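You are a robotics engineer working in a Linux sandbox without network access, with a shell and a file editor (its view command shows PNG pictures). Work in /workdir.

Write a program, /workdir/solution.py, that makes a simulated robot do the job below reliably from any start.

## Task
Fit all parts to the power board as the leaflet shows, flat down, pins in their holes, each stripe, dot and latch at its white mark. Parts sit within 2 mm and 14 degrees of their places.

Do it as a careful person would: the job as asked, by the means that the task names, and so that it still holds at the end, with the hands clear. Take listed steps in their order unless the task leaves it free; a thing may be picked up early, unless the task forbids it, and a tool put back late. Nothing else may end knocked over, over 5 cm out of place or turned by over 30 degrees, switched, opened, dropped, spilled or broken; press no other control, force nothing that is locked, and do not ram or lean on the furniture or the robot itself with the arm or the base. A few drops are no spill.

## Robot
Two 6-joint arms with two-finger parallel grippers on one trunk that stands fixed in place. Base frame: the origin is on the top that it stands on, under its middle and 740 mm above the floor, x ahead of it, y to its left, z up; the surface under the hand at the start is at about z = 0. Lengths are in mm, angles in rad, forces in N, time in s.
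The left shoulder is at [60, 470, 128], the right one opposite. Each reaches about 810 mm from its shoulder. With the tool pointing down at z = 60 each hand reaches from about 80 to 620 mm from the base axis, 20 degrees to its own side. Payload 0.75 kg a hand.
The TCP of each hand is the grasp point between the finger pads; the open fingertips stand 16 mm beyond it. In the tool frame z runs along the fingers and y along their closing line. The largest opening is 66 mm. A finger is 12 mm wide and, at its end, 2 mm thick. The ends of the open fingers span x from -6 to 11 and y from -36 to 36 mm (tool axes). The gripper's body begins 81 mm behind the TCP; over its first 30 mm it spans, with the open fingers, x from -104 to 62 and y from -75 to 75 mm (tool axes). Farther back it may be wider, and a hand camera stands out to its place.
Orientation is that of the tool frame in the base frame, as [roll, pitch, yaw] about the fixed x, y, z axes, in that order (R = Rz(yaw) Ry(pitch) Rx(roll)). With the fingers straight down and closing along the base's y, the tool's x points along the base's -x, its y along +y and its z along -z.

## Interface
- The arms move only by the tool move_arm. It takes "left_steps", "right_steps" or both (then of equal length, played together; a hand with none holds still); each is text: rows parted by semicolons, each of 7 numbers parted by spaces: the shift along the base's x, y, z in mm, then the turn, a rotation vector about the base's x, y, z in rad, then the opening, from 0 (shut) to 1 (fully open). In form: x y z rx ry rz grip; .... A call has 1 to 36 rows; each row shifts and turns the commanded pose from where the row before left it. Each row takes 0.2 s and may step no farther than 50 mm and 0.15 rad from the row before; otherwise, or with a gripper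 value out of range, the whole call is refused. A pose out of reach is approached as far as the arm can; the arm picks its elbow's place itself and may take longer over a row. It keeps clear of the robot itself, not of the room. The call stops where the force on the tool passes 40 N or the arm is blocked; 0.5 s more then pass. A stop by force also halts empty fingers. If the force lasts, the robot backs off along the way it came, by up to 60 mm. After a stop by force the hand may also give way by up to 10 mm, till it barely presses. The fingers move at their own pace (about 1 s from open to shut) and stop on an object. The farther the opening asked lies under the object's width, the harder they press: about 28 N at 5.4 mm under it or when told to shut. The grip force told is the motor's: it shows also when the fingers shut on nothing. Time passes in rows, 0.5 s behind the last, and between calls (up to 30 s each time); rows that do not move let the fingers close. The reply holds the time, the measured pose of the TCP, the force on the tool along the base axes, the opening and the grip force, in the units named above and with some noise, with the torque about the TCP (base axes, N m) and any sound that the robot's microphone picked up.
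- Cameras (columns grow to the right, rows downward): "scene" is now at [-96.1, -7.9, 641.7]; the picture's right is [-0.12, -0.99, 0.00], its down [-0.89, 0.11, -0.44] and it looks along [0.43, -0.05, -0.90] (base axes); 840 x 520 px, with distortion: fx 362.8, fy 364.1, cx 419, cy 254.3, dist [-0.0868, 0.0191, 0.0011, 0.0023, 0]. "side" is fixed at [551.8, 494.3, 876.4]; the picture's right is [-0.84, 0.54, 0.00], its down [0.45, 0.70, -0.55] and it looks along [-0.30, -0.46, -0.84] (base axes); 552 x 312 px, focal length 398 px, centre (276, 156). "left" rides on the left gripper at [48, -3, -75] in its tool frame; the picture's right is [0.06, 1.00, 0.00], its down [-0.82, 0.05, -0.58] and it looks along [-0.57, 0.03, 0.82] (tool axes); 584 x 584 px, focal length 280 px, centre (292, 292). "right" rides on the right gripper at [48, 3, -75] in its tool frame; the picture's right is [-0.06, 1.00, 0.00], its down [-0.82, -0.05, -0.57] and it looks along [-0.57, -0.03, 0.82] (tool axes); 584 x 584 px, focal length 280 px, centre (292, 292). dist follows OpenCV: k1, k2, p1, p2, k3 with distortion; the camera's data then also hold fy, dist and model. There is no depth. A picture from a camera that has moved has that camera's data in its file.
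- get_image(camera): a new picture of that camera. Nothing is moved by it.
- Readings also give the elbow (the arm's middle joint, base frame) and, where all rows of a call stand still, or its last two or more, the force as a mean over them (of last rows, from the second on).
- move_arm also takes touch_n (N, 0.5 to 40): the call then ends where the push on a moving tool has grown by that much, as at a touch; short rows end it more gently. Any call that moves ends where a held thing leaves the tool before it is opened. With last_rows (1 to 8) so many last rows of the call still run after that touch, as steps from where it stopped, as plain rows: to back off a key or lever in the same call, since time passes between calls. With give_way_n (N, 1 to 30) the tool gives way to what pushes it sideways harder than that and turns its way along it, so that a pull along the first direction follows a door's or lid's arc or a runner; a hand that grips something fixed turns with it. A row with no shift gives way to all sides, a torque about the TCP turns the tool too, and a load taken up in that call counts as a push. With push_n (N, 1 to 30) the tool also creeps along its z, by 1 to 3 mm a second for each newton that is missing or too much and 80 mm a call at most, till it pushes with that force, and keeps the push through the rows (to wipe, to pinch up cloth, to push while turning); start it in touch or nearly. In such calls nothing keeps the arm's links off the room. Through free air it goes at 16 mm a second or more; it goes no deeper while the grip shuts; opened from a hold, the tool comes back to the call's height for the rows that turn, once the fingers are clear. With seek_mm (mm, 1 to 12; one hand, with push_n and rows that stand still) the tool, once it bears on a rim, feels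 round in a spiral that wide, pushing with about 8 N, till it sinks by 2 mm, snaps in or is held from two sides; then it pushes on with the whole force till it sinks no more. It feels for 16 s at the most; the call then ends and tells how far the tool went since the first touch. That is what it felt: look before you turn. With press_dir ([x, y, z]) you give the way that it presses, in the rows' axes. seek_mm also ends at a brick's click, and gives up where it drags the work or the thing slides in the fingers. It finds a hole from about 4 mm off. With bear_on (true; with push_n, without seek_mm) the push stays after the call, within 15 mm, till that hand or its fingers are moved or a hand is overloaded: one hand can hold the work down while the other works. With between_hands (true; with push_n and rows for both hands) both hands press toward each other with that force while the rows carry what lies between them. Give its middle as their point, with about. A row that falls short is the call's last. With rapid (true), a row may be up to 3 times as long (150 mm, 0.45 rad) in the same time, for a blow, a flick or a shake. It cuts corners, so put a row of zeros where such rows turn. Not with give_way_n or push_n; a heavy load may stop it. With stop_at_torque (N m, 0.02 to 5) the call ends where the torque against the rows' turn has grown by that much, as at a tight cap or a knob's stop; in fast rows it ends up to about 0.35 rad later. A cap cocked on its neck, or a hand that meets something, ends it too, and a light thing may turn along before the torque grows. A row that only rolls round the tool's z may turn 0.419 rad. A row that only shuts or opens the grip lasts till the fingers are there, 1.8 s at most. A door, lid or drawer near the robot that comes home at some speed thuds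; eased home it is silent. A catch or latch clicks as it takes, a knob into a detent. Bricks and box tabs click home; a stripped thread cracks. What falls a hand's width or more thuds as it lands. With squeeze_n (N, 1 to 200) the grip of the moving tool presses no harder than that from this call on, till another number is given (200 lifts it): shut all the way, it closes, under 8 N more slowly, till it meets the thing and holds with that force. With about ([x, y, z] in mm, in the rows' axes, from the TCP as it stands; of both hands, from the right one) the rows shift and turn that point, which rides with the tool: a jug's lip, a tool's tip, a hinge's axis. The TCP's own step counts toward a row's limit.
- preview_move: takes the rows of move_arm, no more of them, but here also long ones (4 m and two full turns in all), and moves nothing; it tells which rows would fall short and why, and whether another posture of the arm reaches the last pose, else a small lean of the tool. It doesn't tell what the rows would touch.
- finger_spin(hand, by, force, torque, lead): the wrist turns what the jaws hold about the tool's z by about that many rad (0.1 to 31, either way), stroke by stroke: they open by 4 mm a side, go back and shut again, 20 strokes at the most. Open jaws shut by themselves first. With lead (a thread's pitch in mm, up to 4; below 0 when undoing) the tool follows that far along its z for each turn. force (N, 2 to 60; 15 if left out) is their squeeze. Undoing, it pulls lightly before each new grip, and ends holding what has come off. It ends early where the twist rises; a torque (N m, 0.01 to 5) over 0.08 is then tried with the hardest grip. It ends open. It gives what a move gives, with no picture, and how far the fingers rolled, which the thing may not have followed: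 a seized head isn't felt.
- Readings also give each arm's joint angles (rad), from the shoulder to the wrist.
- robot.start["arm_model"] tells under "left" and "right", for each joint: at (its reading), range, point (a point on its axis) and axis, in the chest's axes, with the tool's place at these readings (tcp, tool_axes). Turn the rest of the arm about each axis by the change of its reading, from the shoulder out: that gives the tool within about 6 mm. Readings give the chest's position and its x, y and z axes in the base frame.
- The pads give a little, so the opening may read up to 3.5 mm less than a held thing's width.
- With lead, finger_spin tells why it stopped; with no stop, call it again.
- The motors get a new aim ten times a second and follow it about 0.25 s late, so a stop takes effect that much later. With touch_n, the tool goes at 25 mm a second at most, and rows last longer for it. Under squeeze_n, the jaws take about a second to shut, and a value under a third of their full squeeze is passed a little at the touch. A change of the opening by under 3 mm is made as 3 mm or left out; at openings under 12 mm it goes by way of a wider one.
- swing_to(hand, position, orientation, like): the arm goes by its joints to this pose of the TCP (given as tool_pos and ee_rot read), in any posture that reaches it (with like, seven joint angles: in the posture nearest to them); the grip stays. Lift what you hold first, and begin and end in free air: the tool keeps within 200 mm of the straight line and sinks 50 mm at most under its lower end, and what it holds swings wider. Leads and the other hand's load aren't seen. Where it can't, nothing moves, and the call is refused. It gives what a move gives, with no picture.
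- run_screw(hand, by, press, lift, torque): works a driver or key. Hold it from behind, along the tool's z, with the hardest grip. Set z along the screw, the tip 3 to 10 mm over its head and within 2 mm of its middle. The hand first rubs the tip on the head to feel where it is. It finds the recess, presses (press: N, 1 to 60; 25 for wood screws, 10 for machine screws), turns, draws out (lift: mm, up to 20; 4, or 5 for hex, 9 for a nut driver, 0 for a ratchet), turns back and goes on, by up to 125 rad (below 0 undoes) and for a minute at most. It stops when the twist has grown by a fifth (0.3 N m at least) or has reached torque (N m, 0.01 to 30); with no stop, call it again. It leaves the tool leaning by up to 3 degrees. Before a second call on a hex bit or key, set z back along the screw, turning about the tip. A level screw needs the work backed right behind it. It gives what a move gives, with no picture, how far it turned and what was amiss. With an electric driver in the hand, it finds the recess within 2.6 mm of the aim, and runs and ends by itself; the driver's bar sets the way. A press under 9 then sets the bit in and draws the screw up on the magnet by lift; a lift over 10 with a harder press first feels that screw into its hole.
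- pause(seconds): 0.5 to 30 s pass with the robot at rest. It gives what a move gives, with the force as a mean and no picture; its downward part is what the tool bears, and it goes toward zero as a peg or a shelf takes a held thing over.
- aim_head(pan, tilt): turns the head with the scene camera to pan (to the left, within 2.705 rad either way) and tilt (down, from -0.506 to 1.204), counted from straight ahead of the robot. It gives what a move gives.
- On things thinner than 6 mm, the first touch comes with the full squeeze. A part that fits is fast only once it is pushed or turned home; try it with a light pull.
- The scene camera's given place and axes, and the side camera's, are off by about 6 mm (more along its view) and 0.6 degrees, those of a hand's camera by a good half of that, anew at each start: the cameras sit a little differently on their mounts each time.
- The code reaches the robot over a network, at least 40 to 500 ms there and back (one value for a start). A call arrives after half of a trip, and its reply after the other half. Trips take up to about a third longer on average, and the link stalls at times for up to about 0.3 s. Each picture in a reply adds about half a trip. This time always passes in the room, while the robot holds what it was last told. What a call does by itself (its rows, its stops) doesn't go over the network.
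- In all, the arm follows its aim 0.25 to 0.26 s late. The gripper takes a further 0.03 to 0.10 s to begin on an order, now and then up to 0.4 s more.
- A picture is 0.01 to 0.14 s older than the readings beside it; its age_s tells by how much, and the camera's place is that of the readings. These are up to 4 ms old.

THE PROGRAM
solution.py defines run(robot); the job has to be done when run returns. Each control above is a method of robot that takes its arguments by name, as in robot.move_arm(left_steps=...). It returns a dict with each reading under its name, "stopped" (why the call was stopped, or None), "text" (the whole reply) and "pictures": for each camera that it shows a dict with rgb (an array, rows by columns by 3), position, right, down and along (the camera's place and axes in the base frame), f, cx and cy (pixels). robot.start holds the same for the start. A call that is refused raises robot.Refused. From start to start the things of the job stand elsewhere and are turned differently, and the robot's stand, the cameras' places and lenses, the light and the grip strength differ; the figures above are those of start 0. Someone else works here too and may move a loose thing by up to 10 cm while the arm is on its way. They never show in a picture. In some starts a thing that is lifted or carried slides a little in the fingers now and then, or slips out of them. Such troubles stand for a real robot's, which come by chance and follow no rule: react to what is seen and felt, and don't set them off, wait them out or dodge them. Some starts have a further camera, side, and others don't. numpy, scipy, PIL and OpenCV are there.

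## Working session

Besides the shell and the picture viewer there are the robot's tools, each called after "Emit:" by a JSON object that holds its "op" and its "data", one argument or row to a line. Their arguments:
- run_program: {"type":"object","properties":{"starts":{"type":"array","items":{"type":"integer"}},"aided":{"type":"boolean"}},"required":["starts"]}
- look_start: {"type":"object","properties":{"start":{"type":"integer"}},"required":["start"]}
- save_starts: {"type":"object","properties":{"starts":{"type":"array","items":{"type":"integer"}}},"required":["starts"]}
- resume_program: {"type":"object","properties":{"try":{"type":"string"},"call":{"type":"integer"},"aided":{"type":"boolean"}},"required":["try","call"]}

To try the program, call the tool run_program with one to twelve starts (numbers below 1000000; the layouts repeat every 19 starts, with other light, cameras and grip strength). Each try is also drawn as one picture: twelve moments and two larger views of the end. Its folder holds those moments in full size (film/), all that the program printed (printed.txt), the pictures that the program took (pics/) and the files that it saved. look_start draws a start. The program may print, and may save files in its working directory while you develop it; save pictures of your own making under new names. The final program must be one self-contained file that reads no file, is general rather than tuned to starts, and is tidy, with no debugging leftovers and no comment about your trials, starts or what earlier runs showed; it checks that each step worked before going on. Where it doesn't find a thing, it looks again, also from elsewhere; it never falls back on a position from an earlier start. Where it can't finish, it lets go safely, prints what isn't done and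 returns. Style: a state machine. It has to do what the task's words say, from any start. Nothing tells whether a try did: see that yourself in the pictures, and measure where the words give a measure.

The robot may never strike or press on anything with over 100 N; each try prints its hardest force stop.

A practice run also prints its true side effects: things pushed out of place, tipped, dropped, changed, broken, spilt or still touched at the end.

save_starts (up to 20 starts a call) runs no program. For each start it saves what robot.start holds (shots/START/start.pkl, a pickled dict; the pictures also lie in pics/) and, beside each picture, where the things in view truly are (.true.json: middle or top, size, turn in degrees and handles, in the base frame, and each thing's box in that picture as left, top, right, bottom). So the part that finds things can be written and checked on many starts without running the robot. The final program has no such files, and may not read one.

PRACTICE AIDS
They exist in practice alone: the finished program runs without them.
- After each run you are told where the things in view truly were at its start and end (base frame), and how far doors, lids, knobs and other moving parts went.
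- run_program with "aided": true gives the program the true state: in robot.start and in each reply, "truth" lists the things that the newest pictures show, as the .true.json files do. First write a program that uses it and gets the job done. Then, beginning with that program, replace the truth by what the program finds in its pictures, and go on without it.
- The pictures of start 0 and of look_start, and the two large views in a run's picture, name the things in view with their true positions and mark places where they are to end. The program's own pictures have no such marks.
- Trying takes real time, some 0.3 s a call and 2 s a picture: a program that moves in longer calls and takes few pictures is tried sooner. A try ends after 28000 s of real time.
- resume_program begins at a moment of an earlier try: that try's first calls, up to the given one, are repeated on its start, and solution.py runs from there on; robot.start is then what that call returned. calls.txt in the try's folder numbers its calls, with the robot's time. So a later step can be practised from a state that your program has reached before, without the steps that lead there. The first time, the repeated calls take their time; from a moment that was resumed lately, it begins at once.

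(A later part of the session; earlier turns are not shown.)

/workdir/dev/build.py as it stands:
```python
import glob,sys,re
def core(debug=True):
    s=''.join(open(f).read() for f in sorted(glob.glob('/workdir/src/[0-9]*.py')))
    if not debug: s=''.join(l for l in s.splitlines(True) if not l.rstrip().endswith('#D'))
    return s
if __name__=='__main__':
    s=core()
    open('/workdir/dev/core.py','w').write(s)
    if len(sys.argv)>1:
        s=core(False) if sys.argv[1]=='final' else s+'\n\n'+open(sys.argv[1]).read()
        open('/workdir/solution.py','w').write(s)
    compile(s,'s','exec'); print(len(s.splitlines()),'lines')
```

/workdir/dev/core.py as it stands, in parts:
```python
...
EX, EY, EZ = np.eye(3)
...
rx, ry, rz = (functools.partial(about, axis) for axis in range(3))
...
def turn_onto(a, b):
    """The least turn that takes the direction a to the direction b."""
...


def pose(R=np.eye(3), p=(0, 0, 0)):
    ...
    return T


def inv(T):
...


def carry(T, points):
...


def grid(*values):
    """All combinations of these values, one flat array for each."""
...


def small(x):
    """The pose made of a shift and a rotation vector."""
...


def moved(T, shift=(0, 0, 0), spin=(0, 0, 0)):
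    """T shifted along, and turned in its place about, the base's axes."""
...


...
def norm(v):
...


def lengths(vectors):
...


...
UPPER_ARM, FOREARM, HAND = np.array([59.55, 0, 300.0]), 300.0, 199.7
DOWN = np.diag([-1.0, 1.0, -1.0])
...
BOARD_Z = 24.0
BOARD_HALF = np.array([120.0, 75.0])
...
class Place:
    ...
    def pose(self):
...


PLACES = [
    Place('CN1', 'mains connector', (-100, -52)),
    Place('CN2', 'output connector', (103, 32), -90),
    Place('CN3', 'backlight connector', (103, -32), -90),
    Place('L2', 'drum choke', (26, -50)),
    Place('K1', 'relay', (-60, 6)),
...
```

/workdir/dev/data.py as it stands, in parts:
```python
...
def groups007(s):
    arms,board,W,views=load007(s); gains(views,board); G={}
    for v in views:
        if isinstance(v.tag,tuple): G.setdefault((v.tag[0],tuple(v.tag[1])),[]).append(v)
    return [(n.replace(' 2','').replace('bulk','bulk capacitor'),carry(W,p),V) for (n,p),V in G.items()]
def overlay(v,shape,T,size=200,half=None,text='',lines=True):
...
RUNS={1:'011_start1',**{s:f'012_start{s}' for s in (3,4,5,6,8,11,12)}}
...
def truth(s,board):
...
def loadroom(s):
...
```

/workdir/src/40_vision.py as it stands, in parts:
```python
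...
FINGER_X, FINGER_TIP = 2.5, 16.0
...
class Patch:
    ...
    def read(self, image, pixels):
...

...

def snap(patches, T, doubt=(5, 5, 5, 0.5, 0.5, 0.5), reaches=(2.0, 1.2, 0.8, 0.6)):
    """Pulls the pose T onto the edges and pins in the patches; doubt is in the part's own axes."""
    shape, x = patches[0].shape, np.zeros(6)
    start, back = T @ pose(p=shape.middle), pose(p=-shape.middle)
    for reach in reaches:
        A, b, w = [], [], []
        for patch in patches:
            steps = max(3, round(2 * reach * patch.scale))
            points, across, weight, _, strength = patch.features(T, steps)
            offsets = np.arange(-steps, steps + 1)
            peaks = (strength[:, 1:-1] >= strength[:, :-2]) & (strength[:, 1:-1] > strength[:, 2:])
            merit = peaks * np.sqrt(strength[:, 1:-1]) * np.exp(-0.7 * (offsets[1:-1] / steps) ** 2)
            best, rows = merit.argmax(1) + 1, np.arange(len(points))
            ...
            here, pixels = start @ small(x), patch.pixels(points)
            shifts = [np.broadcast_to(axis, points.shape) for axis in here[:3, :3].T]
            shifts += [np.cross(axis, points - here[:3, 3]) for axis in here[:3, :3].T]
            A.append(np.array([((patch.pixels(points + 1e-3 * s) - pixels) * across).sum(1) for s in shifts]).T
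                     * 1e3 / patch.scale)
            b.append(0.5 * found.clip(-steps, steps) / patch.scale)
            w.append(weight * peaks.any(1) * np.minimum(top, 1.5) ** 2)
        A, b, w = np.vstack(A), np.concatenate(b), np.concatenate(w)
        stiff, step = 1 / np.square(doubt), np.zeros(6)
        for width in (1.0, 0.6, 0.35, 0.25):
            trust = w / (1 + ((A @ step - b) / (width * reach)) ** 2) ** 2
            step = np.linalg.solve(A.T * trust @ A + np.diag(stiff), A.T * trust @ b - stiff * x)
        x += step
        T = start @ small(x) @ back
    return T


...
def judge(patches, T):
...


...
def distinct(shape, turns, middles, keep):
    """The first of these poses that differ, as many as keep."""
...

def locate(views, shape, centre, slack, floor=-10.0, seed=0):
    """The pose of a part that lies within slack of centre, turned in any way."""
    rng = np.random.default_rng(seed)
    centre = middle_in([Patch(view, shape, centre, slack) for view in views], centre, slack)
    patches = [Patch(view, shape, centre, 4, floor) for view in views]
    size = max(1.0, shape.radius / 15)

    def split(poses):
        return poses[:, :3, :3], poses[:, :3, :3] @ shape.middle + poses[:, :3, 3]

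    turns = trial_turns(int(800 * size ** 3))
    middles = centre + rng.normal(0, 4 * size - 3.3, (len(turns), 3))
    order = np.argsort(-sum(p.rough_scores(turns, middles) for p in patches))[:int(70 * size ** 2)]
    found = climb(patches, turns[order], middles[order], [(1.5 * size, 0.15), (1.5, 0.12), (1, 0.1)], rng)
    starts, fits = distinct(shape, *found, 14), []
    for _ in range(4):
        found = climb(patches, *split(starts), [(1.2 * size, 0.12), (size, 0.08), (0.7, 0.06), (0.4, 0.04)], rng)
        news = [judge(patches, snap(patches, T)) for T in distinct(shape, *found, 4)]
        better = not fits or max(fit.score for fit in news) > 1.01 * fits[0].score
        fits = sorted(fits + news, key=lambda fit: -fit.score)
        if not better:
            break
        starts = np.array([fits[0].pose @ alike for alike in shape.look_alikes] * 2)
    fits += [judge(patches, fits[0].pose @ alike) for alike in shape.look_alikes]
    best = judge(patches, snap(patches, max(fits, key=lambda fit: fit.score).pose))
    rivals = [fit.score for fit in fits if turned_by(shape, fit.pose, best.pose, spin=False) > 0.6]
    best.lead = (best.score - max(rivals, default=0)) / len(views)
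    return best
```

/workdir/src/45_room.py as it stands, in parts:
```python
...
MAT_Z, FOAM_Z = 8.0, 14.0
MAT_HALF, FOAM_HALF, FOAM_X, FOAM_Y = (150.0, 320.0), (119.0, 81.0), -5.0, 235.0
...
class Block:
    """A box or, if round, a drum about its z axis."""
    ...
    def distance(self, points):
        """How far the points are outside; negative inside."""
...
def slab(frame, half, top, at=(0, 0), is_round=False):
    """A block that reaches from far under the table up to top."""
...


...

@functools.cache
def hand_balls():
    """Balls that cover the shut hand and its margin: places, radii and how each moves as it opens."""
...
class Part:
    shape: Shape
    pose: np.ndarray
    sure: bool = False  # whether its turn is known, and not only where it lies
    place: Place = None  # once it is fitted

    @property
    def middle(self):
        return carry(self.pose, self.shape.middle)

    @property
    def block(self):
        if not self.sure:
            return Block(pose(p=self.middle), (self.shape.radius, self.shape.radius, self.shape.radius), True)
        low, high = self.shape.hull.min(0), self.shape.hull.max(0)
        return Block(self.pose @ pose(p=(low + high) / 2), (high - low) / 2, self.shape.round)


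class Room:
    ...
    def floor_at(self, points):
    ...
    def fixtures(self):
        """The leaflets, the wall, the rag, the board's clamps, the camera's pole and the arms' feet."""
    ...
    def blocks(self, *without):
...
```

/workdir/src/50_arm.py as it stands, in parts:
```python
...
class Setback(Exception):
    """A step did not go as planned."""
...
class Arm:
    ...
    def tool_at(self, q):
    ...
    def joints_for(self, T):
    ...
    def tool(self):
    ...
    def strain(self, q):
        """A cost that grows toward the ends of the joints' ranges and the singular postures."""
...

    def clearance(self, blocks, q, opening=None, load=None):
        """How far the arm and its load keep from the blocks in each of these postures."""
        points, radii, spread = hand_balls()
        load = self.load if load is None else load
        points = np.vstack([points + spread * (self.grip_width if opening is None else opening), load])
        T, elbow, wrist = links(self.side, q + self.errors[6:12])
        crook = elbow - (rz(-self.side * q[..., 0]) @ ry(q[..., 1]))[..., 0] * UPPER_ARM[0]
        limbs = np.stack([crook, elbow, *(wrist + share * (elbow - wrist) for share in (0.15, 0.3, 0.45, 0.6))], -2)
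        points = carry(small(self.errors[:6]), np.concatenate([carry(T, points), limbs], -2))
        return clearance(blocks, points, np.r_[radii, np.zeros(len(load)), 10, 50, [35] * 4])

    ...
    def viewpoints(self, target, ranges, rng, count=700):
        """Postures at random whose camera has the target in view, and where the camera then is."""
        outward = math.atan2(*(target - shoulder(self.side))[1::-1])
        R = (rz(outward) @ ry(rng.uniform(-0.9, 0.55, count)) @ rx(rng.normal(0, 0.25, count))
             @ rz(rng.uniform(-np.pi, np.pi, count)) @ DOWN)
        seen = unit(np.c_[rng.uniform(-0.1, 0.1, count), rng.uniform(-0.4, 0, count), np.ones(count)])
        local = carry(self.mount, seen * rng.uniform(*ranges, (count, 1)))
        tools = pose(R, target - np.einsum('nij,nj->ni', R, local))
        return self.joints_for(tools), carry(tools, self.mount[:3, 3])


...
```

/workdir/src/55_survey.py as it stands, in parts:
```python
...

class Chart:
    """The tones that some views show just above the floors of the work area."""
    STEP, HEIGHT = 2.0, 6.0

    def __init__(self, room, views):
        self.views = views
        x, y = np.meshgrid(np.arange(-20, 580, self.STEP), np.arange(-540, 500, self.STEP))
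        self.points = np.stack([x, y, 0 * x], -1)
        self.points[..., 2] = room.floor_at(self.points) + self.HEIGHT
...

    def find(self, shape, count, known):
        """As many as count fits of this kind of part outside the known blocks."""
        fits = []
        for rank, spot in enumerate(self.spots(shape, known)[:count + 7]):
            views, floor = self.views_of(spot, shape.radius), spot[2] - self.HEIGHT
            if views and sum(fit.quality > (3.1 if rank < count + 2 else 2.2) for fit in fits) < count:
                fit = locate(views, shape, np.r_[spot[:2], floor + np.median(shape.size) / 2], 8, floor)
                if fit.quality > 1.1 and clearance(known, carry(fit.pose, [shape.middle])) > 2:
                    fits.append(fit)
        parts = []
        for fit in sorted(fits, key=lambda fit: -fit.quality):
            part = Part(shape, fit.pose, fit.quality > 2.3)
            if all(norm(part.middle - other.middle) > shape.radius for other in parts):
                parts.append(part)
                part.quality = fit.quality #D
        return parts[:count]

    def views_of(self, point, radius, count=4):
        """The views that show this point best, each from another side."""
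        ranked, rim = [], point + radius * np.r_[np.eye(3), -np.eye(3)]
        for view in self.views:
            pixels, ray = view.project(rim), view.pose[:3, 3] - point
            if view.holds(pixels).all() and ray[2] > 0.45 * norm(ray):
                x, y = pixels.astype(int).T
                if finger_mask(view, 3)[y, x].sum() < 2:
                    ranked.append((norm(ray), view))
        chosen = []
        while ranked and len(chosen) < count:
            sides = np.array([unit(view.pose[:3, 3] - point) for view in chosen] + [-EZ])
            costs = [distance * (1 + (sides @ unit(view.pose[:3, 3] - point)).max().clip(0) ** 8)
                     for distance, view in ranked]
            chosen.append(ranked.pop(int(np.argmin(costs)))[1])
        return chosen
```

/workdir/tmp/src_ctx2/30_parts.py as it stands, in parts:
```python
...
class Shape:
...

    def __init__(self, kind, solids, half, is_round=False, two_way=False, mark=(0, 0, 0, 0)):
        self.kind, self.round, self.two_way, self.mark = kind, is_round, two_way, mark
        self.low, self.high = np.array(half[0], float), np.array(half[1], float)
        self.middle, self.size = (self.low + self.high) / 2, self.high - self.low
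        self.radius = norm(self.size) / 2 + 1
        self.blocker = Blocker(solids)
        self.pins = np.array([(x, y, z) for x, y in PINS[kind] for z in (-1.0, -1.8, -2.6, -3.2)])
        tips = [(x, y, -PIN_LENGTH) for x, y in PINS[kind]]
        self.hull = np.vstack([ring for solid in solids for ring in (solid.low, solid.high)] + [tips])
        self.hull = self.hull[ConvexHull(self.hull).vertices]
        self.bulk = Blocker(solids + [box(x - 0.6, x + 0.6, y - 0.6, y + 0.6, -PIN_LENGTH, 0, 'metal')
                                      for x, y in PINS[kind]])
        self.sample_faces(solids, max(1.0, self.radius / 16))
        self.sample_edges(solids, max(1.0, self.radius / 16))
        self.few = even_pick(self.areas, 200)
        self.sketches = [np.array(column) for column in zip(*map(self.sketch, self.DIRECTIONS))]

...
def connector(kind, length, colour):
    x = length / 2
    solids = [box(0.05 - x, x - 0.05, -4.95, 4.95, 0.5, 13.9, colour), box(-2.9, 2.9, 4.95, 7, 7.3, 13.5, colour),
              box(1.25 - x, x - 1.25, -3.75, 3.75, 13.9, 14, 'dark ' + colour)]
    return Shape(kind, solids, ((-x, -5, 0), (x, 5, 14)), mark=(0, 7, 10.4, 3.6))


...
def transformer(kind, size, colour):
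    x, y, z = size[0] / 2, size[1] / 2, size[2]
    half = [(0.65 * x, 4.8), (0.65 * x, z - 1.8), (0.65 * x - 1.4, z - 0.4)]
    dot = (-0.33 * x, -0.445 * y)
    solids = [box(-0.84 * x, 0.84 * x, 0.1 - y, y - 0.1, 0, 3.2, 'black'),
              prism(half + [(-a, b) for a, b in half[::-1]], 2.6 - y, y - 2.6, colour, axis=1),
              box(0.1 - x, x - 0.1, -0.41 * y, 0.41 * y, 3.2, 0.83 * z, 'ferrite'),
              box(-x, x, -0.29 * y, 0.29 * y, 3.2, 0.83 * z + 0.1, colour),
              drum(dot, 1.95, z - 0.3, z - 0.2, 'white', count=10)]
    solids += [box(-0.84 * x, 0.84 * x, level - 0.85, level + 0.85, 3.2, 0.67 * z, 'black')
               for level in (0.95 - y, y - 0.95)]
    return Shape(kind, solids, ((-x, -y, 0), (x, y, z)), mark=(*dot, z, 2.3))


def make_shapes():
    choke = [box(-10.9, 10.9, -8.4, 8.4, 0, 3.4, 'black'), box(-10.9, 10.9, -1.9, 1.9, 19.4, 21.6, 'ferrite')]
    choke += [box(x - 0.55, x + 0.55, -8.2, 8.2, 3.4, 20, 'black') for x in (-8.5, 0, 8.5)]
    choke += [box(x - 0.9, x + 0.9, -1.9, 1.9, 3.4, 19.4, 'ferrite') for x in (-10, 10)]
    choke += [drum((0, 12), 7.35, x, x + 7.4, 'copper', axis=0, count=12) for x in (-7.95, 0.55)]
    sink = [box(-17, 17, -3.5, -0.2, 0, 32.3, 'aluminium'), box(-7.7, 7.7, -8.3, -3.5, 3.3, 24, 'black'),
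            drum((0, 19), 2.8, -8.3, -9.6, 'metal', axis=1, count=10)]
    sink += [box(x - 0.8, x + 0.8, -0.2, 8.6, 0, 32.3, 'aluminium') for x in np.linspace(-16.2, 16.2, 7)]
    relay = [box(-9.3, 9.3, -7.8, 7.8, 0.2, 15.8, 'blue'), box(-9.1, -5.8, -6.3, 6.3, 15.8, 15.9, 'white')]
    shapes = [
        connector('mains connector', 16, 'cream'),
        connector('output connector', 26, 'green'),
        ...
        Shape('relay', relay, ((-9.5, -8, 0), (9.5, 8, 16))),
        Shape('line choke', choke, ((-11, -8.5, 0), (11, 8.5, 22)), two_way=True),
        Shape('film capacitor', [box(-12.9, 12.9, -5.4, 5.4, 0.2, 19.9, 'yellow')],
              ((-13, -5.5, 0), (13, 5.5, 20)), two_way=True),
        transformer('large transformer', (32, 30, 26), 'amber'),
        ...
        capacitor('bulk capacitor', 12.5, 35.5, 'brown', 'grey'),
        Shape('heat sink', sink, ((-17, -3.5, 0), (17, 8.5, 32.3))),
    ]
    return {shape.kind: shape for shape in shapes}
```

```bash
cd /workdir/dev; export PYTHONPATH=.:$PYTHONPATH
python3 - <<'E'
p='/workdir/src/40_vision.py'; s=open(p).read()
s=s.replace('''def snap(patches, T, doubt=(5, 5, 5, 0.5, 0.5, 0.5), reaches=(2.0, 1.2, 0.8, 0.6)):
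    """Pulls the pose T onto the edges and pins in the patches; doubt is in the part's own axes."""
    shape, x = patches[0].shape, np.zeros(6)
    start, back = T @ pose(p=shape.middle), pose(p=-shape.middle)
''','''def snap(patches, T, doubt=(5, 5, 5, 0.5, 0.5, 0.5), axes=np.eye(3), reaches=(2.0, 1.2, 0.8, 0.6)):
    """Pulls the pose T onto the edges and pins in the patches; the doubt is along and about these axes."""
    shape, x = patches[0].shape, np.zeros(6)
    start, back = T @ pose(p=shape.middle), pose(p=-shape.middle)
    stiff = np.kron(np.eye(2), T[:3, :3].T @ axes) / doubt
    stiff = stiff @ stiff.T
''')
s=s.replace('''        stiff, step = 1 / np.square(doubt), np.zeros(6)
''','''        step = np.zeros(6)
''').replace("A.T * trust @ A + np.diag(stiff), A.T * trust @ b - stiff * x)","A.T * trust @ A + stiff, A.T * trust @ b - stiff @ x)")
s=s.replace('''def locate(views, shape, centre, slack, floor=-10.0, seed=0):
    """The pose of a part that lies within slack of centre, turned in any way."""
    rng = np.random.default_rng(seed)
''','''def locate(views, shape, centre, slack, floor, rng, guesses=()):
    """The pose of a part that lies within slack of centre, turned in any way."""
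''')
s=s.replace('''    starts, fits = distinct(shape, *found, 14), []
    for _ in range(4):
''','''    starts, fits = distinct(shape, *found, 14), []
    guessed = [judge(patches, snap(patches, T)) for T in guesses]
    for _ in range(4):
''').replace('''        fits = sorted(fits + news, key=lambda fit: -fit.score)
''','''        fits, guessed = sorted(fits + news + guessed, key=lambda fit: -fit.score), []
''')
open(p,'w').write(s)

p='/workdir/src/30_parts.py'; s=open(p).read()
s=s.replace("def make_shapes():","@functools.cache\ndef shapes():").replace("    shapes = [\n        connector(","    kinds = [\n        connector(").replace("    return {shape.kind: shape for shape in shapes}","    return {shape.kind: shape for shape in kinds}")
open(p,'w').write(s)

p='/workdir/src/45_room.py'; s=open(p).read()
s=s.replace('''    sure: bool = False  # whether its turn is known, and not only where it lies
    place: Place = None  # once it is fitted
''','''    quality: float = 0.0  # of the fit that gave its pose
    named: bool = False  # whether a close look has borne out its kind
    spun: bool = True  # whether its turn about its own axis is known
    place: Place = None  # once it is fitted
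''').replace("        if not self.sure:\n","        if self.quality < 2 and not self.named:\n")
open(p,'w').write(s)

p='/workdir/src/55_survey.py'; s=open(p).read()
a=s.index('    def find(self'); b=s.index('    def views_of')
s=s[:a]+'''    def find(self, shape, count, known, rng):
        """As many as count parts of this kind outside the known blocks, and others that were met on the way."""
        found = []
        for rank, spot in enumerate(self.spots(shape, known)[:count + 7]):
            views, floor = self.views_of(spot, shape.radius), spot[2] - self.HEIGHT
            least = 3.1 if rank < count + 2 else 2.2
            if views and sum(part.shape is shape and part.quality > least for part in found) < count:
                part = identify(views, shape, np.r_[spot[:2], floor + np.median(shape.size) / 2], 8, floor, rng)
                if part.quality > (1.1 if part.shape is shape else 2) and clearance(known, part.middle[None]) > 2:
                    found.append(part)
        kept = []
        for part in sorted(found, key=lambda part: -part.quality):
            if all(norm(part.middle - other.middle) > shape.radius for other in kept):
                kept.append(part)
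        return [part for part in kept if part.shape is shape][:count] + [p for p in kept if p.shape is not shape]

'''+s[b:]
s=s.replace('''class Chart:''','''# The kinds in the order in which they are sought, the large and the striking first; the last four look alike.
KINDS = ['large transformer', 'relay', 'backlight connector', 'small transformer', 'bulk capacitor', 'line choke',
         'heat sink', 'film capacitor', 'output connector', 'mains connector', 'drum choke', 'small capacitor']


def identify(views, shape, centre, slack, floor, rng, guesses=()):
    """The part that lies near centre: of this kind, unless one that looks alike fits better."""
    best = locate(views, shape, centre, slack, floor, rng, guesses)
    if shape.kind in KINDS[-4:] and best.quality > 1:
        for rival in [shapes()[kind] for kind in KINDS[-4:] if kind != shape.kind]:
            fit = locate(views, rival, carry(best.pose, shape.middle), 3, floor, rng)
            if fit.score > best.score:
                shape, best = rival, fit
    return Part(shape, best.pose, best.quality)


class Chart:''')
open(p,'w').write(s)
E
cat > ../src/60_plan.py <<'E'


# ---------------------------------------------------------------- planning grips and rests

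HOVER = 40.0  # how far above its goal the hand begins to go down
PICK_ROOM, BOARD_ROOM = 11.0, 7.0  # how much wider than a part the fingers open


def shortfall(value, wanted, scale, least):
    """A cost that grows as a value falls under what is wanted, and is endless under the least."""
    return np.where(value < least, np.inf, ((wanted - value).clip(0) / scale) ** 2)


def crowding(gaps):
    return shortfall(gaps, 4.5, 2.0, 1.2)


def grips(shape, spin):
    """Poses of the tool in the part's frame that take it by two opposite sides, and their costs."""
    leans = np.radians([10, 20, 30, 38, 44, 50, 60, 75, 90, 105, 120, 130, 136, 142, 150, 165])
    spins, leans, depths = grid(spin + np.arange(0, 6.2, np.pi / (4 if shape.round else 2)),
                                [0, *leans, *-leans, np.pi], (-7, -5, -3, -1.5, 0, 1.5, 3.5))
    R = rz(spins) @ ry(leans) @ DOWN
    across = (shape.hull - shape.middle) @ R[:, :, 1].T
    shifts = np.c_[np.full(len(R), -FINGER_X), (across.max(0) + across.min(0)) / 2, depths - FINGER_TIP]
    sine, cosine = abs(np.sin(leans)), abs(np.cos(leans))
    breadth = np.hypot(shape.size[0] * np.cos(spins), shape.size[1] * np.sin(spins))
    overlap = depths + 0.5 / np.maximum(sine / breadth, cosine / shape.size[2])
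    past_middle = 5.5 * cosine + depths * sine + (0 if shape.round else 2.5)
    costs = shortfall(overlap, 9, 3, 4.5) + shortfall(past_middle, 4.5, 2, 2) + (depths / 10) ** 2
    return pose(R, shape.middle + np.einsum('nij,nj->ni', R, shifts))[costs < np.inf], costs[costs < np.inf]


def width_in(shape, tools):
    """The part's width between the fingers."""
    return np.ptp(tools[..., :3, 1] @ shape.hull.T, axis=-1)


@dataclass
class Step:
    """An arm takes the part with this grip and brings it to the pose end."""
    arm: Arm
    grip: np.ndarray
    end: np.ndarray
    final: bool
    cost: float


class Planner:
    """Finds the cheapest chain of grips and rests that brings a part to its place.

    The stops are poses of the part: where it is, its place, and rests. The costs of having an arm at a stop
    with a grip are guessed at first, and checked against the room once a chain would use them."""
    REST, UNCHECKED = 3.0, 0.25

    def __init__(self, room, arms, part, place, holder=None):
        self.room, self.arms, self.part, self.shape, self.holder = room, arms, part, part.shape, holder
        self.blocks = room.blocks(part)
        level = inv(part.pose)[:3, :3] @ (holder.tool[:3, 1] if holder else np.cross(EZ, part.pose[:3, 2]))
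        self.spin = math.atan2(level[1], level[0]) if self.shape.round else 0.0
        self.grips, self.grip_costs = grips(self.shape, self.spin)
        if holder:
            self.grips = np.r_[self.grips, [inv(part.pose) @ holder.tool]]
            self.grip_costs = np.r_[self.grip_costs, np.inf]
        self.widths = width_in(self.shape, self.grips)
        self.stops, self.costs = np.zeros((0, 4, 4)), np.zeros((0, len(arms), len(self.grips)), np.float32)
        self.checked = set()
        self.add(part.pose[None], -100)
        self.add(room.board @ place.pose @ pose(rz(np.array([0, np.pi][:1 + self.shape.two_way]))), BOARD_Z)
        self.goals = range(1, len(self.stops))
        self.costs[1:] += shortfall(self.grips[:, 2, 2] * -1, 1, 1, 0.84) ** 0.5 * 30

    def hand(self, some, room):
        points, radii, spread = hand_balls()
        return points + spread * (self.widths[some, None, None] + room), radii

    def add(self, stops, floor):
        points, radii = self.hand(slice(None), BOARD_ROOM)
        points = carry(self.grips, points).astype(np.float32)
        ups, which = np.unique((stops[:, 2] - np.outer(floor, [0, 0, 0, 1])).round(3), axis=0, return_inverse=True)
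        bare = np.array([crowding((points @ up[:3] + up[3] - radii).min(1))
                         + shortfall(-self.grips[:, :3, 2] @ up[:3], 1, 0.4, 0.55) for up in ups])[which]
        stop, grip = np.nonzero(bare < np.inf)
        costs = np.full((len(stops), *self.costs.shape[1:]), np.inf, np.float32)
        for first in range(0, len(stop), 10000):
            s, g = stop[first:first + 10000], grip[first:first + 10000]
            for a, arm in enumerate(self.arms):
                costs[s, a, g] = bare[s, g] + arm.strain(arm.joints_for(stops[s] @ self.grips[g])) + self.UNCHECKED
        self.stops, self.costs = np.r_[self.stops, stops], np.r_[self.costs, costs]

    def check(self, stop, a):
        arm, some = self.arms[a], np.flatnonzero(self.costs[stop, a] < np.inf)
        tools = self.stops[stop] @ self.grips[some]
        points, radii = self.hand(some, BOARD_ROOM if stop in self.goals else PICK_ROOM)
        points = carry(tools, points)
        floor = self.room.floor_at(carry(self.stops[stop], self.shape.middle)) if stop else -100
        gaps = np.minimum(clearance(self.blocks, points, radii), arm.limb_clearance(self.blocks, arm.joints_for(tools)))
        extra = crowding(gaps) - crowding((points[..., 2] - radii).min(1) - floor).clip(0, 10)
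        self.costs[stop, a, some] += extra + 0.3 * arm.strain(arm.joints_for(moved(tools, HOVER * EZ))) - self.UNCHECKED
        self.checked.add((stop, a))

    def spots(self, xs, ys, count):
        """Places of the station that are level, clear of other things and apart from each other."""
        points = carry(self.room.station, np.transpose(grid(xs, ys, [0])))
        points[:, 2] = self.room.floor_at(points)
        ring = (self.shape.radius + 2) * rz(np.arange(8) * np.pi / 4)[:, :, 0]
        level = (self.room.floor_at(points[:, None] + ring) == points[:, 2:]).all(1) & (points[:, 2] < BOARD_Z)
        things = self.room.fixtures() + [part.block for part in self.room.parts if part is not self.part]
        free = np.min([block.distance(points + 6 * EZ) for block in things], axis=0) - self.shape.radius
        merit = np.where(level & (free > 9), free.clip(0, 45) - 0.15 * lengths(points - self.room.board[:3, 3]), -np.inf)
        chosen = []
        while len(chosen) < count and merit.max() > -np.inf:
            chosen.append(points[merit.argmax()])
            merit[lengths(points - chosen[-1]) < 45] = -np.inf
        return chosen

    def add_rests(self, spots, faces, pins_sink=False):
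        """Adds the part's poses at these spots, with each of these directions of its own down."""
        stops, floors = [], []
        for spot, down in itertools.product(spots, faces):
            R = rz(np.arange(12) * np.pi / 6) @ turn_onto(down, -EZ)
            height = self.shape.middle[2] if pins_sink else ((self.shape.hull - self.shape.middle) @ down).max()
            stops += list(pose(R, spot + height * EZ - R @ self.shape.middle))
            floors += [spot[2]] * len(R)
        if stops:
            self.add(np.array(stops), floors)

    def chain(self):
        """The cost of the cheapest chain by what is known, and its stops, arms and grips."""
        rests, upright = self.costs[self.goals.stop:], self.stops[self.goals.stop:, 2, 2] > 0.9
        ending = self.costs[self.goals].min(0)
        onward, from_rests = [ending], []
        for _ in range(3 if len(rests) else 0):
            from_rests.append((rests + onward[-1] + self.grip_costs).min((1, 2)) + self.REST)
            from_rests[-1][~upright & (len(onward) == 1)] = np.inf
            onward.append((rests + from_rests[-1][:, None, None].astype(np.float32)).min(0))
        if self.holder:
            taking = np.full(ending.shape, np.inf)
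            taking[self.arms.index(self.holder), -1] = 0
        else:
            taking = self.costs[0] + self.grip_costs
        totals = np.array([taking + costs for costs in onward])
        totals[0] += 0 if self.part.pose[2, 2] > 0.8 or self.holder and self.ready else np.inf
        count, a, g = np.unravel_index(totals.argmin(), totals.shape)
        cost, links = totals.min(), [(0, a, g)]
        for left in range(count, 0, -1):
            stop = self.goals.stop + (rests[:, a, g] + from_rests[left - 1]).argmin()
            links.append((stop, a, g))
            a, g = np.unravel_index((self.costs[stop] + onward[left - 1] + self.grip_costs).argmin(), ending.shape)
            links.append((stop, a, g))
        return cost, links + [(1 + self.costs[self.goals, a, g].argmin(), a, g)]

    def solve(self):
        while True:
            cost, links = self.chain()
            unchecked = {link[:2] for link in links[bool(self.holder):]} - self.checked
            if cost == np.inf or not unchecked:
                return cost, links
            for stop, a in unchecked:
                self.check(stop, a)

    def first_step(self):
        cost, links = self.solve()
        foam = [spot for side in (-1, 1) for spot in
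                self.spots(FOAM_X + np.arange(-100, 101, 10), side * FOAM_Y + np.arange(-60, 61, 10), 6)]
        if cost > self.REST + 0.5:
            self.add_rests(foam, [-EZ], pins_sink=True)
            cost, links = self.solve()
        if cost > 2 * self.REST + 3:
            front = self.spots(np.arange(-200, -90, 10), np.arange(-150, 151, 10), 5)
            sides = [rz(self.spin) @ down for down in self.shape.sides]
            self.add_rests(front + foam[::3], sides)
            cost, links = self.solve()
        if cost == np.inf:
            raise Setback('no way to grip it')
        self.links = links #D
        stop, a, g = links[1]
        return Step(self.arms[a], self.grips[g], self.stops[stop], stop in self.goals, cost)
E
python3 - <<'E'
p='/workdir/src/50_arm.py'; s=open(p).read()
a=s.index("    def clearance(self, blocks, q"); b=s.index("    @property\n    def grip_width")
s=s[:a]+'''    def limb_clearance(self, blocks, q):
        _, elbow, wrist = links(self.side, q + self.errors[6:12])
        crook = elbow - (rz(-self.side * q[..., 0]) @ ry(q[..., 1]))[..., 0] * UPPER_ARM[0]
        limbs = np.stack([crook, elbow, *(wrist + share * (elbow - wrist) for share in (0.15, 0.3, 0.45, 0.6))], -2)
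        return clearance(blocks, carry(small(self.errors[:6]), limbs), np.array([10, 50, 35, 35, 35, 35]))

    def clearance(self, blocks, q):
        """How far the arm and its load keep from the blocks in each of these postures."""
        points, radii, spread = hand_balls()
        points = carry(self.tool_at(q), np.vstack([points + spread * self.grip_width, self.load]))
        return np.minimum(clearance(blocks, points, np.r_[radii, np.zeros(len(self.load))]),
                          self.limb_clearance(blocks, q))

'''+s[b:]
open(p,'w').write(s)
p='/workdir/src/30_parts.py'; s=open(p).read()
s=s.replace("mark=(0, 0, 0, 0)):\n","mark=(0, 0, 0, 0),\n                 sides=(EX, -EX, EY, -EY)):\n").replace("        self.low, self.high = np.array(half[0]","        self.sides = sides  # that it can lie on\n        self.low, self.high = np.array(half[0]")
s=s.replace("mark=(0, 7, 10.4, 3.6))","mark=(0, 7, 10.4, 3.6), sides=[-EY])")
s=s.replace("((-13, -5.5, 0), (13, 5.5, 20)), two_way=True)","((-13, -5.5, 0), (13, 5.5, 20)), two_way=True, sides=[EY, -EY])")
s=s.replace("((-11, -8.5, 0), (11, 8.5, 22)), two_way=True)","((-11, -8.5, 0), (11, 8.5, 22)), two_way=True, sides=[EY, -EY])")
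s=s.replace("((-17, -3.5, 0), (17, 8.5, 32.3)))","((-17, -3.5, 0), (17, 8.5, 32.3)), sides=[EY])")
s=s.replace("mark=(*dot, z, 2.3))","mark=(*dot, z, 2.3), sides=[EY, -EY])")
open(p,'w').write(s)
E
python3 build.py
cat > ../tmp/s7.py <<'E'
from data import *
from collections import Counter
SH=shapes(); N=Counter(p.kind for p in PLACES); rng=np.random.default_rng(0)
for s in sorted(RUNS)[int(sys.argv[1])::2]:
    room,V,arms=loadroom(s); T=truth(s,room.board); t=time.process_time(); ch=Chart(room,V); line=''
    for kind in KINDS:
        n=N[kind]-sum(p.shape.kind==kind for p in room.parts)
        if n>0: room.parts+=ch.find(SH[kind],n,[p.block for p in room.parts]+room.fixtures()+[Block(room.board,(*(BOARD_HALF+14),60)),slab(pose(),(25,900),99)],rng)
    for n,p,tilt in T:
        if not any(q.shape.kind==n and norm((q.middle-p)[:2])<12 for q in room.parts): line+=f' MISSED {n} {p} {tilt};'
    for q in room.parts:
        if q.shape.kind not in('bulk capacitor','heat sink') and not any(q.shape.kind==n and norm((q.middle-p)[:2])<12 for n,p,_ in T) or q.quality<2.0: line+=' %s %.1f %s;'%(q.shape.kind[:7],q.quality,q.middle.round())
    print(s,'%.0fs'%(time.process_time()-t),len(room.parts),line,flush=True)
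    pickle.dump([(q.shape.kind,q.pose,q.quality) for q in room.parts],open(f'/workdir/tmp/parts{s}.pkl','wb'))
E
(python3 ../tmp/s7.py 0 & python3 ../tmp/s7.py 1; wait) 2>&1 | sort -n
```

```text
1603 lines
1 66s 17  MISSED small capacitor [ 474.01 -367.04    8.  ] 97; heat si 1.9 [ 514. -277.   14.]; heat si 1.8 [485. 249.  21.]; output  2.7 [ 474. -377.  -15.];
2 67s 17  heat si 1.5 [479.  56.  14.]; film ca 1.8 [237.  16.  14.];
3 53s 17 
4 58s 17 
5 72s 17  film ca 1.5 [230. -42.  13.]; drum ch 1.5 [ 238. -183.   14.];
6 76s 17  heat si 1.9 [ 514. -209.   12.];
7 60s 17  small c 1.9 [ 394. -322.    5.];
8 47s 17 
11 58s 17 
12 48s 17 
13 58s 17  heat si 1.3 [471.  -1.  15.];
14 49s 17  film ca 1.8 [240. -57.  14.];
15 62s 17 
16 65s 17  film ca 1.8 [242. -95.  13.];
17 57s 17 
18 75s 17  heat si 1.5 [435. -91.  14.];
```

```bash
cd /workdir/dev; export PYTHONPATH=.:$PYTHONPATH
python3 - <<'E'
p='/workdir/src/60_plan.py'; s=open(p).read()
s=s.replace("""            from_rests[-1][~upright & (len(onward) == 1)] = np.inf
""","""            from_rests[-1][~upright if len(onward) == 1 else upright & (not self.part.spun)] = np.inf
""").replace("""        totals[0] += 0 if self.part.pose[2, 2] > 0.8 or self.holder and self.ready else np.inf
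""","""        totals[:2 if not self.part.spun else 0 if self.part.read else 1] = np.inf
""")
open(p,'w').write(s)
p='/workdir/src/45_room.py'; s=open(p).read()
s=s.replace('''    spun: bool = True  #''','''    read: bool = False  # whether its way round was read from above
    spun: bool = True  #''')
open(p,'w').write(s)
E
python3 build.py
cat > ../tmp/p1.py <<'E'
from data import *
SH=shapes()
def ground(room,p):
    T=p.pose.copy(); h=carry(T,p.shape.hull if T[2,2]<0.9 or room.floor_at(p.middle)!=FOAM_Z else p.shape.hull.clip([-99,-99,0]))
    return p
for s in sorted(RUNS)[int(sys.argv[1])::2]:
    room,V,arms=loadroom(s); t=time.process_time(); line=''; n=0; worst=0
    room.parts=[Part(SH[k],T,q,named=True) for k,T,q in pickle.load(open(f'/workdir/tmp/parts{s}.pkl','rb'))]
    for place in PLACES:
        c=[p for p in room.parts if p.shape.kind==place.kind and not p.place]
        if not c: continue
        goal=room.board@place.pose; part=min(c,key=lambda p:norm(p.middle-goal[:3,3])); w=''; tilt=np.degrees(np.arccos(part.pose[2,2])); at=part.middle
        part.spun=place.kind!='drum choke' or tilt>45
        for k in range(5):
            part.read=part.pose[2,2]>0.8; t1=time.process_time()
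            try: st=Planner(room,arms,part,place).first_step()
            except Setback: w+='FAIL'; break
            worst=max(worst,time.process_time()-t1)
            if k==0: cost=st.cost
            w+=st.arm.name[0]; part.pose=st.end; n+=1; part.spun|=st.end[2,2]<0.7
            if st.final: w+='%d'%round(np.degrees(np.arccos(-st.grip[2,2]))); break
        line+=f' {place.label}:{w}'
        if 'FAIL' in w or cost>11: print('   ',s,place.label,w,'%.1f'%cost,'tilt %.0f'%tilt,at.round())
        part.pose=goal; part.place=place
    print(s,n,'%.0fs/%.1f'%(time.process_time()-t,worst),line,flush=True)
E
python3 ../tmp/p1.py 0 > ../tmp/o0.txt 2>&1 & python3 ../tmp/p1.py 1 > ../tmp/o1.txt 2>&1; wait; cat ../tmp/o0.txt ../tmp/o1.txt
```

```text
1604 lines
    1 C3 rrr0 11.6 tilt 113 [ 519. -326.   11.]
    1 C4 FAIL 11.6 tilt 91 [ 156. -371.    6.]
    1 D1 FAIL 7.8 tilt 100 [ 514. -277.   14.]
1 26 5s/0.5  CN1:ll0 CN2:r0 CN3:rr0 L2:rr0 K1:l0 L1:l0 CX1:ll0 CX2:l0 T1:ll10 T2:l0 C2:rrr0 C3:rrr0 C4:FAIL C1:lll10 D1:FAIL Q1:ll0
    3 CN1 lll0 14.1 tilt 102 [191. 339.   7.]
    3 CX2 FAIL 6.3 tilt 91 [152. 339.  11.]
3 29 6s/0.9  CN1:lll0 CN2:rr0 CN3:rr0 L2:rr0 K1:l0 L1:l0 CX1:ll0 CX2:FAIL T1:l0 T2:r0 C2:r0 C3:r0 C4:rr0 C5:rrr0 C1:lll0 D1:r0 Q1:lll0
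    5 CN3 FAIL 5.0 tilt 71 [ 197. -356.    7.]
    5 L2 rrr0 12.9 tilt 88 [ 238. -183.   14.]
    5 L1 FAIL 7.3 tilt 90 [355. 305.  11.]
    5 C5 FAIL 9.8 tilt 90 [ 527. -316.    6.]
    5 Q1 FAIL 10.8 tilt 78 [448. 322.   9.]
5 27 6s/0.3  CN1:ll0 CN2:rr0 CN3:FAIL L2:rrr0 K1:lll0 L1:FAIL CX1:rl0 CX2:l0 T1:l20 T2:l0 C2:rr0 C3:r0 C4:rrr0 C5:FAIL C1:lrr0 D1:rrr0 Q1:FAIL
    7 CN1 FAIL 10.8 tilt 92 [140. 326.   8.]
    7 CN2 rrr0 14.2 tilt 96 [ 427. -332.    5.]
    7 CN3 FAIL 14.2 tilt 69 [ 201. -342.    7.]
    7 CX1 FAIL 0.0 tilt 94 [154. -64.  12.]
    7 C3 FAIL 11.0 tilt 86 [ 467. -240.    5.]
    7 C5 FAIL 10.0 tilt 86 [ 394. -322.    5.]
7 22 5s/0.6  CN1:FAIL CN2:rrr0 CN3:FAIL L2:rrr0 K1:l10 L1:l0 CX1:FAIL CX2:lll0 T1:l0 T2:l0 C2:llr0 C3:FAIL C4:rrr0 C5:FAIL C1:l0 D1:r0 Q1:l0
    11 T1 FAIL 6.5 tilt 62 [518.  24.  21.]
11 32 6s/1.0  CN1:ll0 CN2:rr0 CN3:rr0 L2:rrr0 K1:lll0 L1:l0 CX1:ll0 CX2:ll0 T1:FAIL T2:l0 C2:rrr0 C3:rr0 C4:r0 C5:rr0 C1:ll10 D1:rrr0 Q1:l0
    13 CN2 rrr0 11.3 tilt 93 [ 481. -385.    5.]
    13 D1 FAIL 7.8 tilt 90 [471.  -1.  15.]
    13 Q1 FAIL 7.8 tilt 87 [433. 305.  13.]
13 29 6s/0.5  CN1:ll0 CN2:rrr0 CN3:rr0 L2:rrr0 K1:l0 L1:l0 CX1:l0 CX2:lll0 T1:l10 T2:l0 C2:r0 C3:r0 C4:rrr0 C5:rrr0 C1:lrr0 D1:FAIL Q1:FAIL
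    15 CN1 FAIL 7.8 tilt 70 [106. 285.   7.]
    15 CN3 FAIL 7.2 tilt 63 [ 225. -368.    8.]
    15 L2 rrr0 11.6 tilt 93 [ 167. -108.   13.]
    15 CX2 lll0 12.5 tilt 177 [419. 351.  10.]
    15 C2 FAIL 0.0 tilt 87 [468. 103.   5.]
    15 C4 FAIL 0.0 tilt 93 [ 148. -308.    4.]
    15 Q1 FAIL 0.0 tilt 90 [454. 258.  14.]
15 22 4s/0.3  CN1:FAIL CN2:rr0 CN3:FAIL L2:rrr0 K1:l20 L1:lll0 CX1:lll0 CX2:lll0 T1:l0 T2:l0 C2:FAIL C3:r0 C4:FAIL C5:rr0 C1:l0 D1:r0 Q1:FAIL
    17 L2 rrr0 11.4 tilt 1 [ 230. -170.   21.]
    17 CX1 lll10 12.5 tilt 93 [184. 287.  14.]
    17 T2 FAIL 0.0 tilt 81 [483.  75.  10.]
    17 C5 rrr0 11.8 tilt 88 [ 180. -272.   14.]
    17 D1 FAIL 7.3 tilt 89 [ 470. -133.   23.]
17 27 5s/0.5  CN1:l10 CN2:rr0 CN3:rr0 L2:rrr0 K1:l10 L1:l0 CX1:lll10 CX2:l0 T1:l0 T2:FAIL C2:r10 C3:r0 C4:r0 C5:rrr0 C1:llr0 D1:FAIL Q1:llr0
    2 C1 FAIL 5.3 tilt 91 [497. 351.  12.]
2 24 4s/0.4  CN1:l10 CN2:r0 CN3:rr0 L2:ll0 K1:l0 L1:l0 CX1:lll0 CX2:l0 T1:l0 T2:l0 C2:r0 C3:r0 C4:r0 C5:rr0 C1:FAIL D1:lr0 Q1:lll0
    4 CN1 lll0 11.5 tilt 88 [245. 299.   5.]
    4 CN2 FAIL 11.5 tilt 71 [ 499. -320.   15.]
    4 L2 FAIL 4.2 tilt 89 [ 193. -224.    6.]
    4 T1 FAIL 0.0 tilt 59 [514. 182.  21.]
    4 C3 FAIL 0.0 tilt 89 [517.  43.   5.]
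    4 Q1 FAIL 0.0 tilt 81 [404. 313.  12.]
4 21 6s/0.9  CN1:lll0 CN2:FAIL CN3:rr0 L2:FAIL K1:l10 L1:l0 CX1:rl0 CX2:l0 T1:FAIL T2:r10 C2:r0 C3:FAIL C4:rr0 C5:rrr0 C1:lrr0 D1:r0 Q1:FAIL
    6 CN2 FAIL 7.0 tilt 71 [ 482. -377.    7.]
    6 CX1 rrl0 14.1 tilt 89 [151.  90.   5.]
    6 CX2 lll0 12.2 tilt 61 [459. 288.  13.]
    6 D1 FAIL 4.3 tilt 78 [ 514. -209.   12.]
6 26 5s/0.5  CN1:ll0 CN2:FAIL CN3:r0 L2:rrr0 K1:l0 L1:l0 CX1:rrl0 CX2:lll0 T1:l10 T2:l0 C2:r0 C3:r0 C4:rr0 C5:rr0 C1:ll10 D1:FAIL Q1:ll0
    8 CN1 lll0 13.9 tilt 94 [154. 119.   9.]
    8 CN2 rrr0 13.7 tilt 92 [ 320. -389.    4.]
    8 CN3 FAIL 13.7 tilt 72 [ 217. -415.    6.]
    8 CX2 FAIL 0.1 tilt 91 [154. 265.  11.]
    8 C2 FAIL 0.0 tilt 87 [  91. -299.    5.]
    8 C5 FAIL 4.6 tilt 78 [ 468. -333.   10.]
    8 Q1 FAIL 0.0 tilt 100 [357. 301.  13.]
8 24 5s/0.7  CN1:lll0 CN2:rrr0 CN3:FAIL L2:rrr0 K1:ll0 L1:lrr0 CX1:l0 CX2:FAIL T1:l10 T2:l0 C2:FAIL C3:rrr0 C4:rr0 C5:FAIL C1:l10 D1:r0 Q1:FAIL
    12 CN1 FAIL 0.0 tilt 67 [160. 120.   7.]
    12 CN3 FAIL 4.6 tilt 179 [ 198. -310.    6.]
    12 T2 FAIL 0.8 tilt 96 [526.  36.  11.]
    12 C2 FAIL 0.8 tilt 91 [ 469. -102.   13.]
    12 C3 FAIL 0.8 tilt 91 [ 531. -314.    6.]
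12 26 6s/0.6  CN1:FAIL CN2:rr0 CN3:FAIL L2:rr0 K1:l0 L1:lll0 CX1:ll0 CX2:lll0 T1:l10 T2:FAIL C2:FAIL C3:FAIL C4:rr0 C5:rrr0 C1:lrr0 D1:r0 Q1:lll0
    14 CN1 FAIL 8.4 tilt 91 [198. 254.   8.]
    14 CN2 FAIL 8.4 tilt 75 [ 491. -369.    9.]
    14 CX2 FAIL 10.0 tilt 91 [470. 286.  13.]
14 26 6s/0.6  CN1:FAIL CN2:FAIL CN3:rr0 L2:rrr0 K1:l0 L1:l0 CX1:rrl0 CX2:FAIL T1:l10 T2:l10 C2:r0 C3:r0 C4:rrr0 C5:rr0 C1:lrr0 D1:rrr0 Q1:l0
    16 CN1 FAIL 0.0 tilt 91 [238. 137.  20.]
    16 L2 FAIL 4.1 tilt 92 [198.  41.   7.]
16 31 6s/0.7  CN1:FAIL CN2:rr0 CN3:rr0 L2:FAIL K1:l10 L1:lll0 CX1:rrl0 CX2:l0 T1:r0 T2:r10 C2:r0 C3:rrr0 C4:rrr0 C5:rrr0 C1:lrr0 D1:rrr0 Q1:l0
    18 CN2 FAIL 0.2 tilt 72 [ 459. -228.   15.]
    18 L2 lll0 11.8 tilt 92 [206.  41.  15.]
    18 CX1 lll0 12.9 tilt 89 [451. 253.  13.]
    18 CX2 lll0 12.1 tilt 89 [101. 214.   6.]
    18 T2 FAIL 0.0 tilt 89 [479.  40.  13.]
    18 C2 FAIL 0.0 tilt 89 [ 479. -181.    6.]
    18 C4 rrr0 11.2 tilt 90 [  98. -219.    6.]
18 32 6s/0.4  CN1:l0 CN2:FAIL CN3:rr0 L2:lll0 K1:l0 L1:l0 CX1:lll0 CX2:lll0 T1:l0 T2:FAIL C2:FAIL C3:rrr0 C4:rrr0 C5:rr0 C1:lll0 D1:rrr0 Q1:llr0
```

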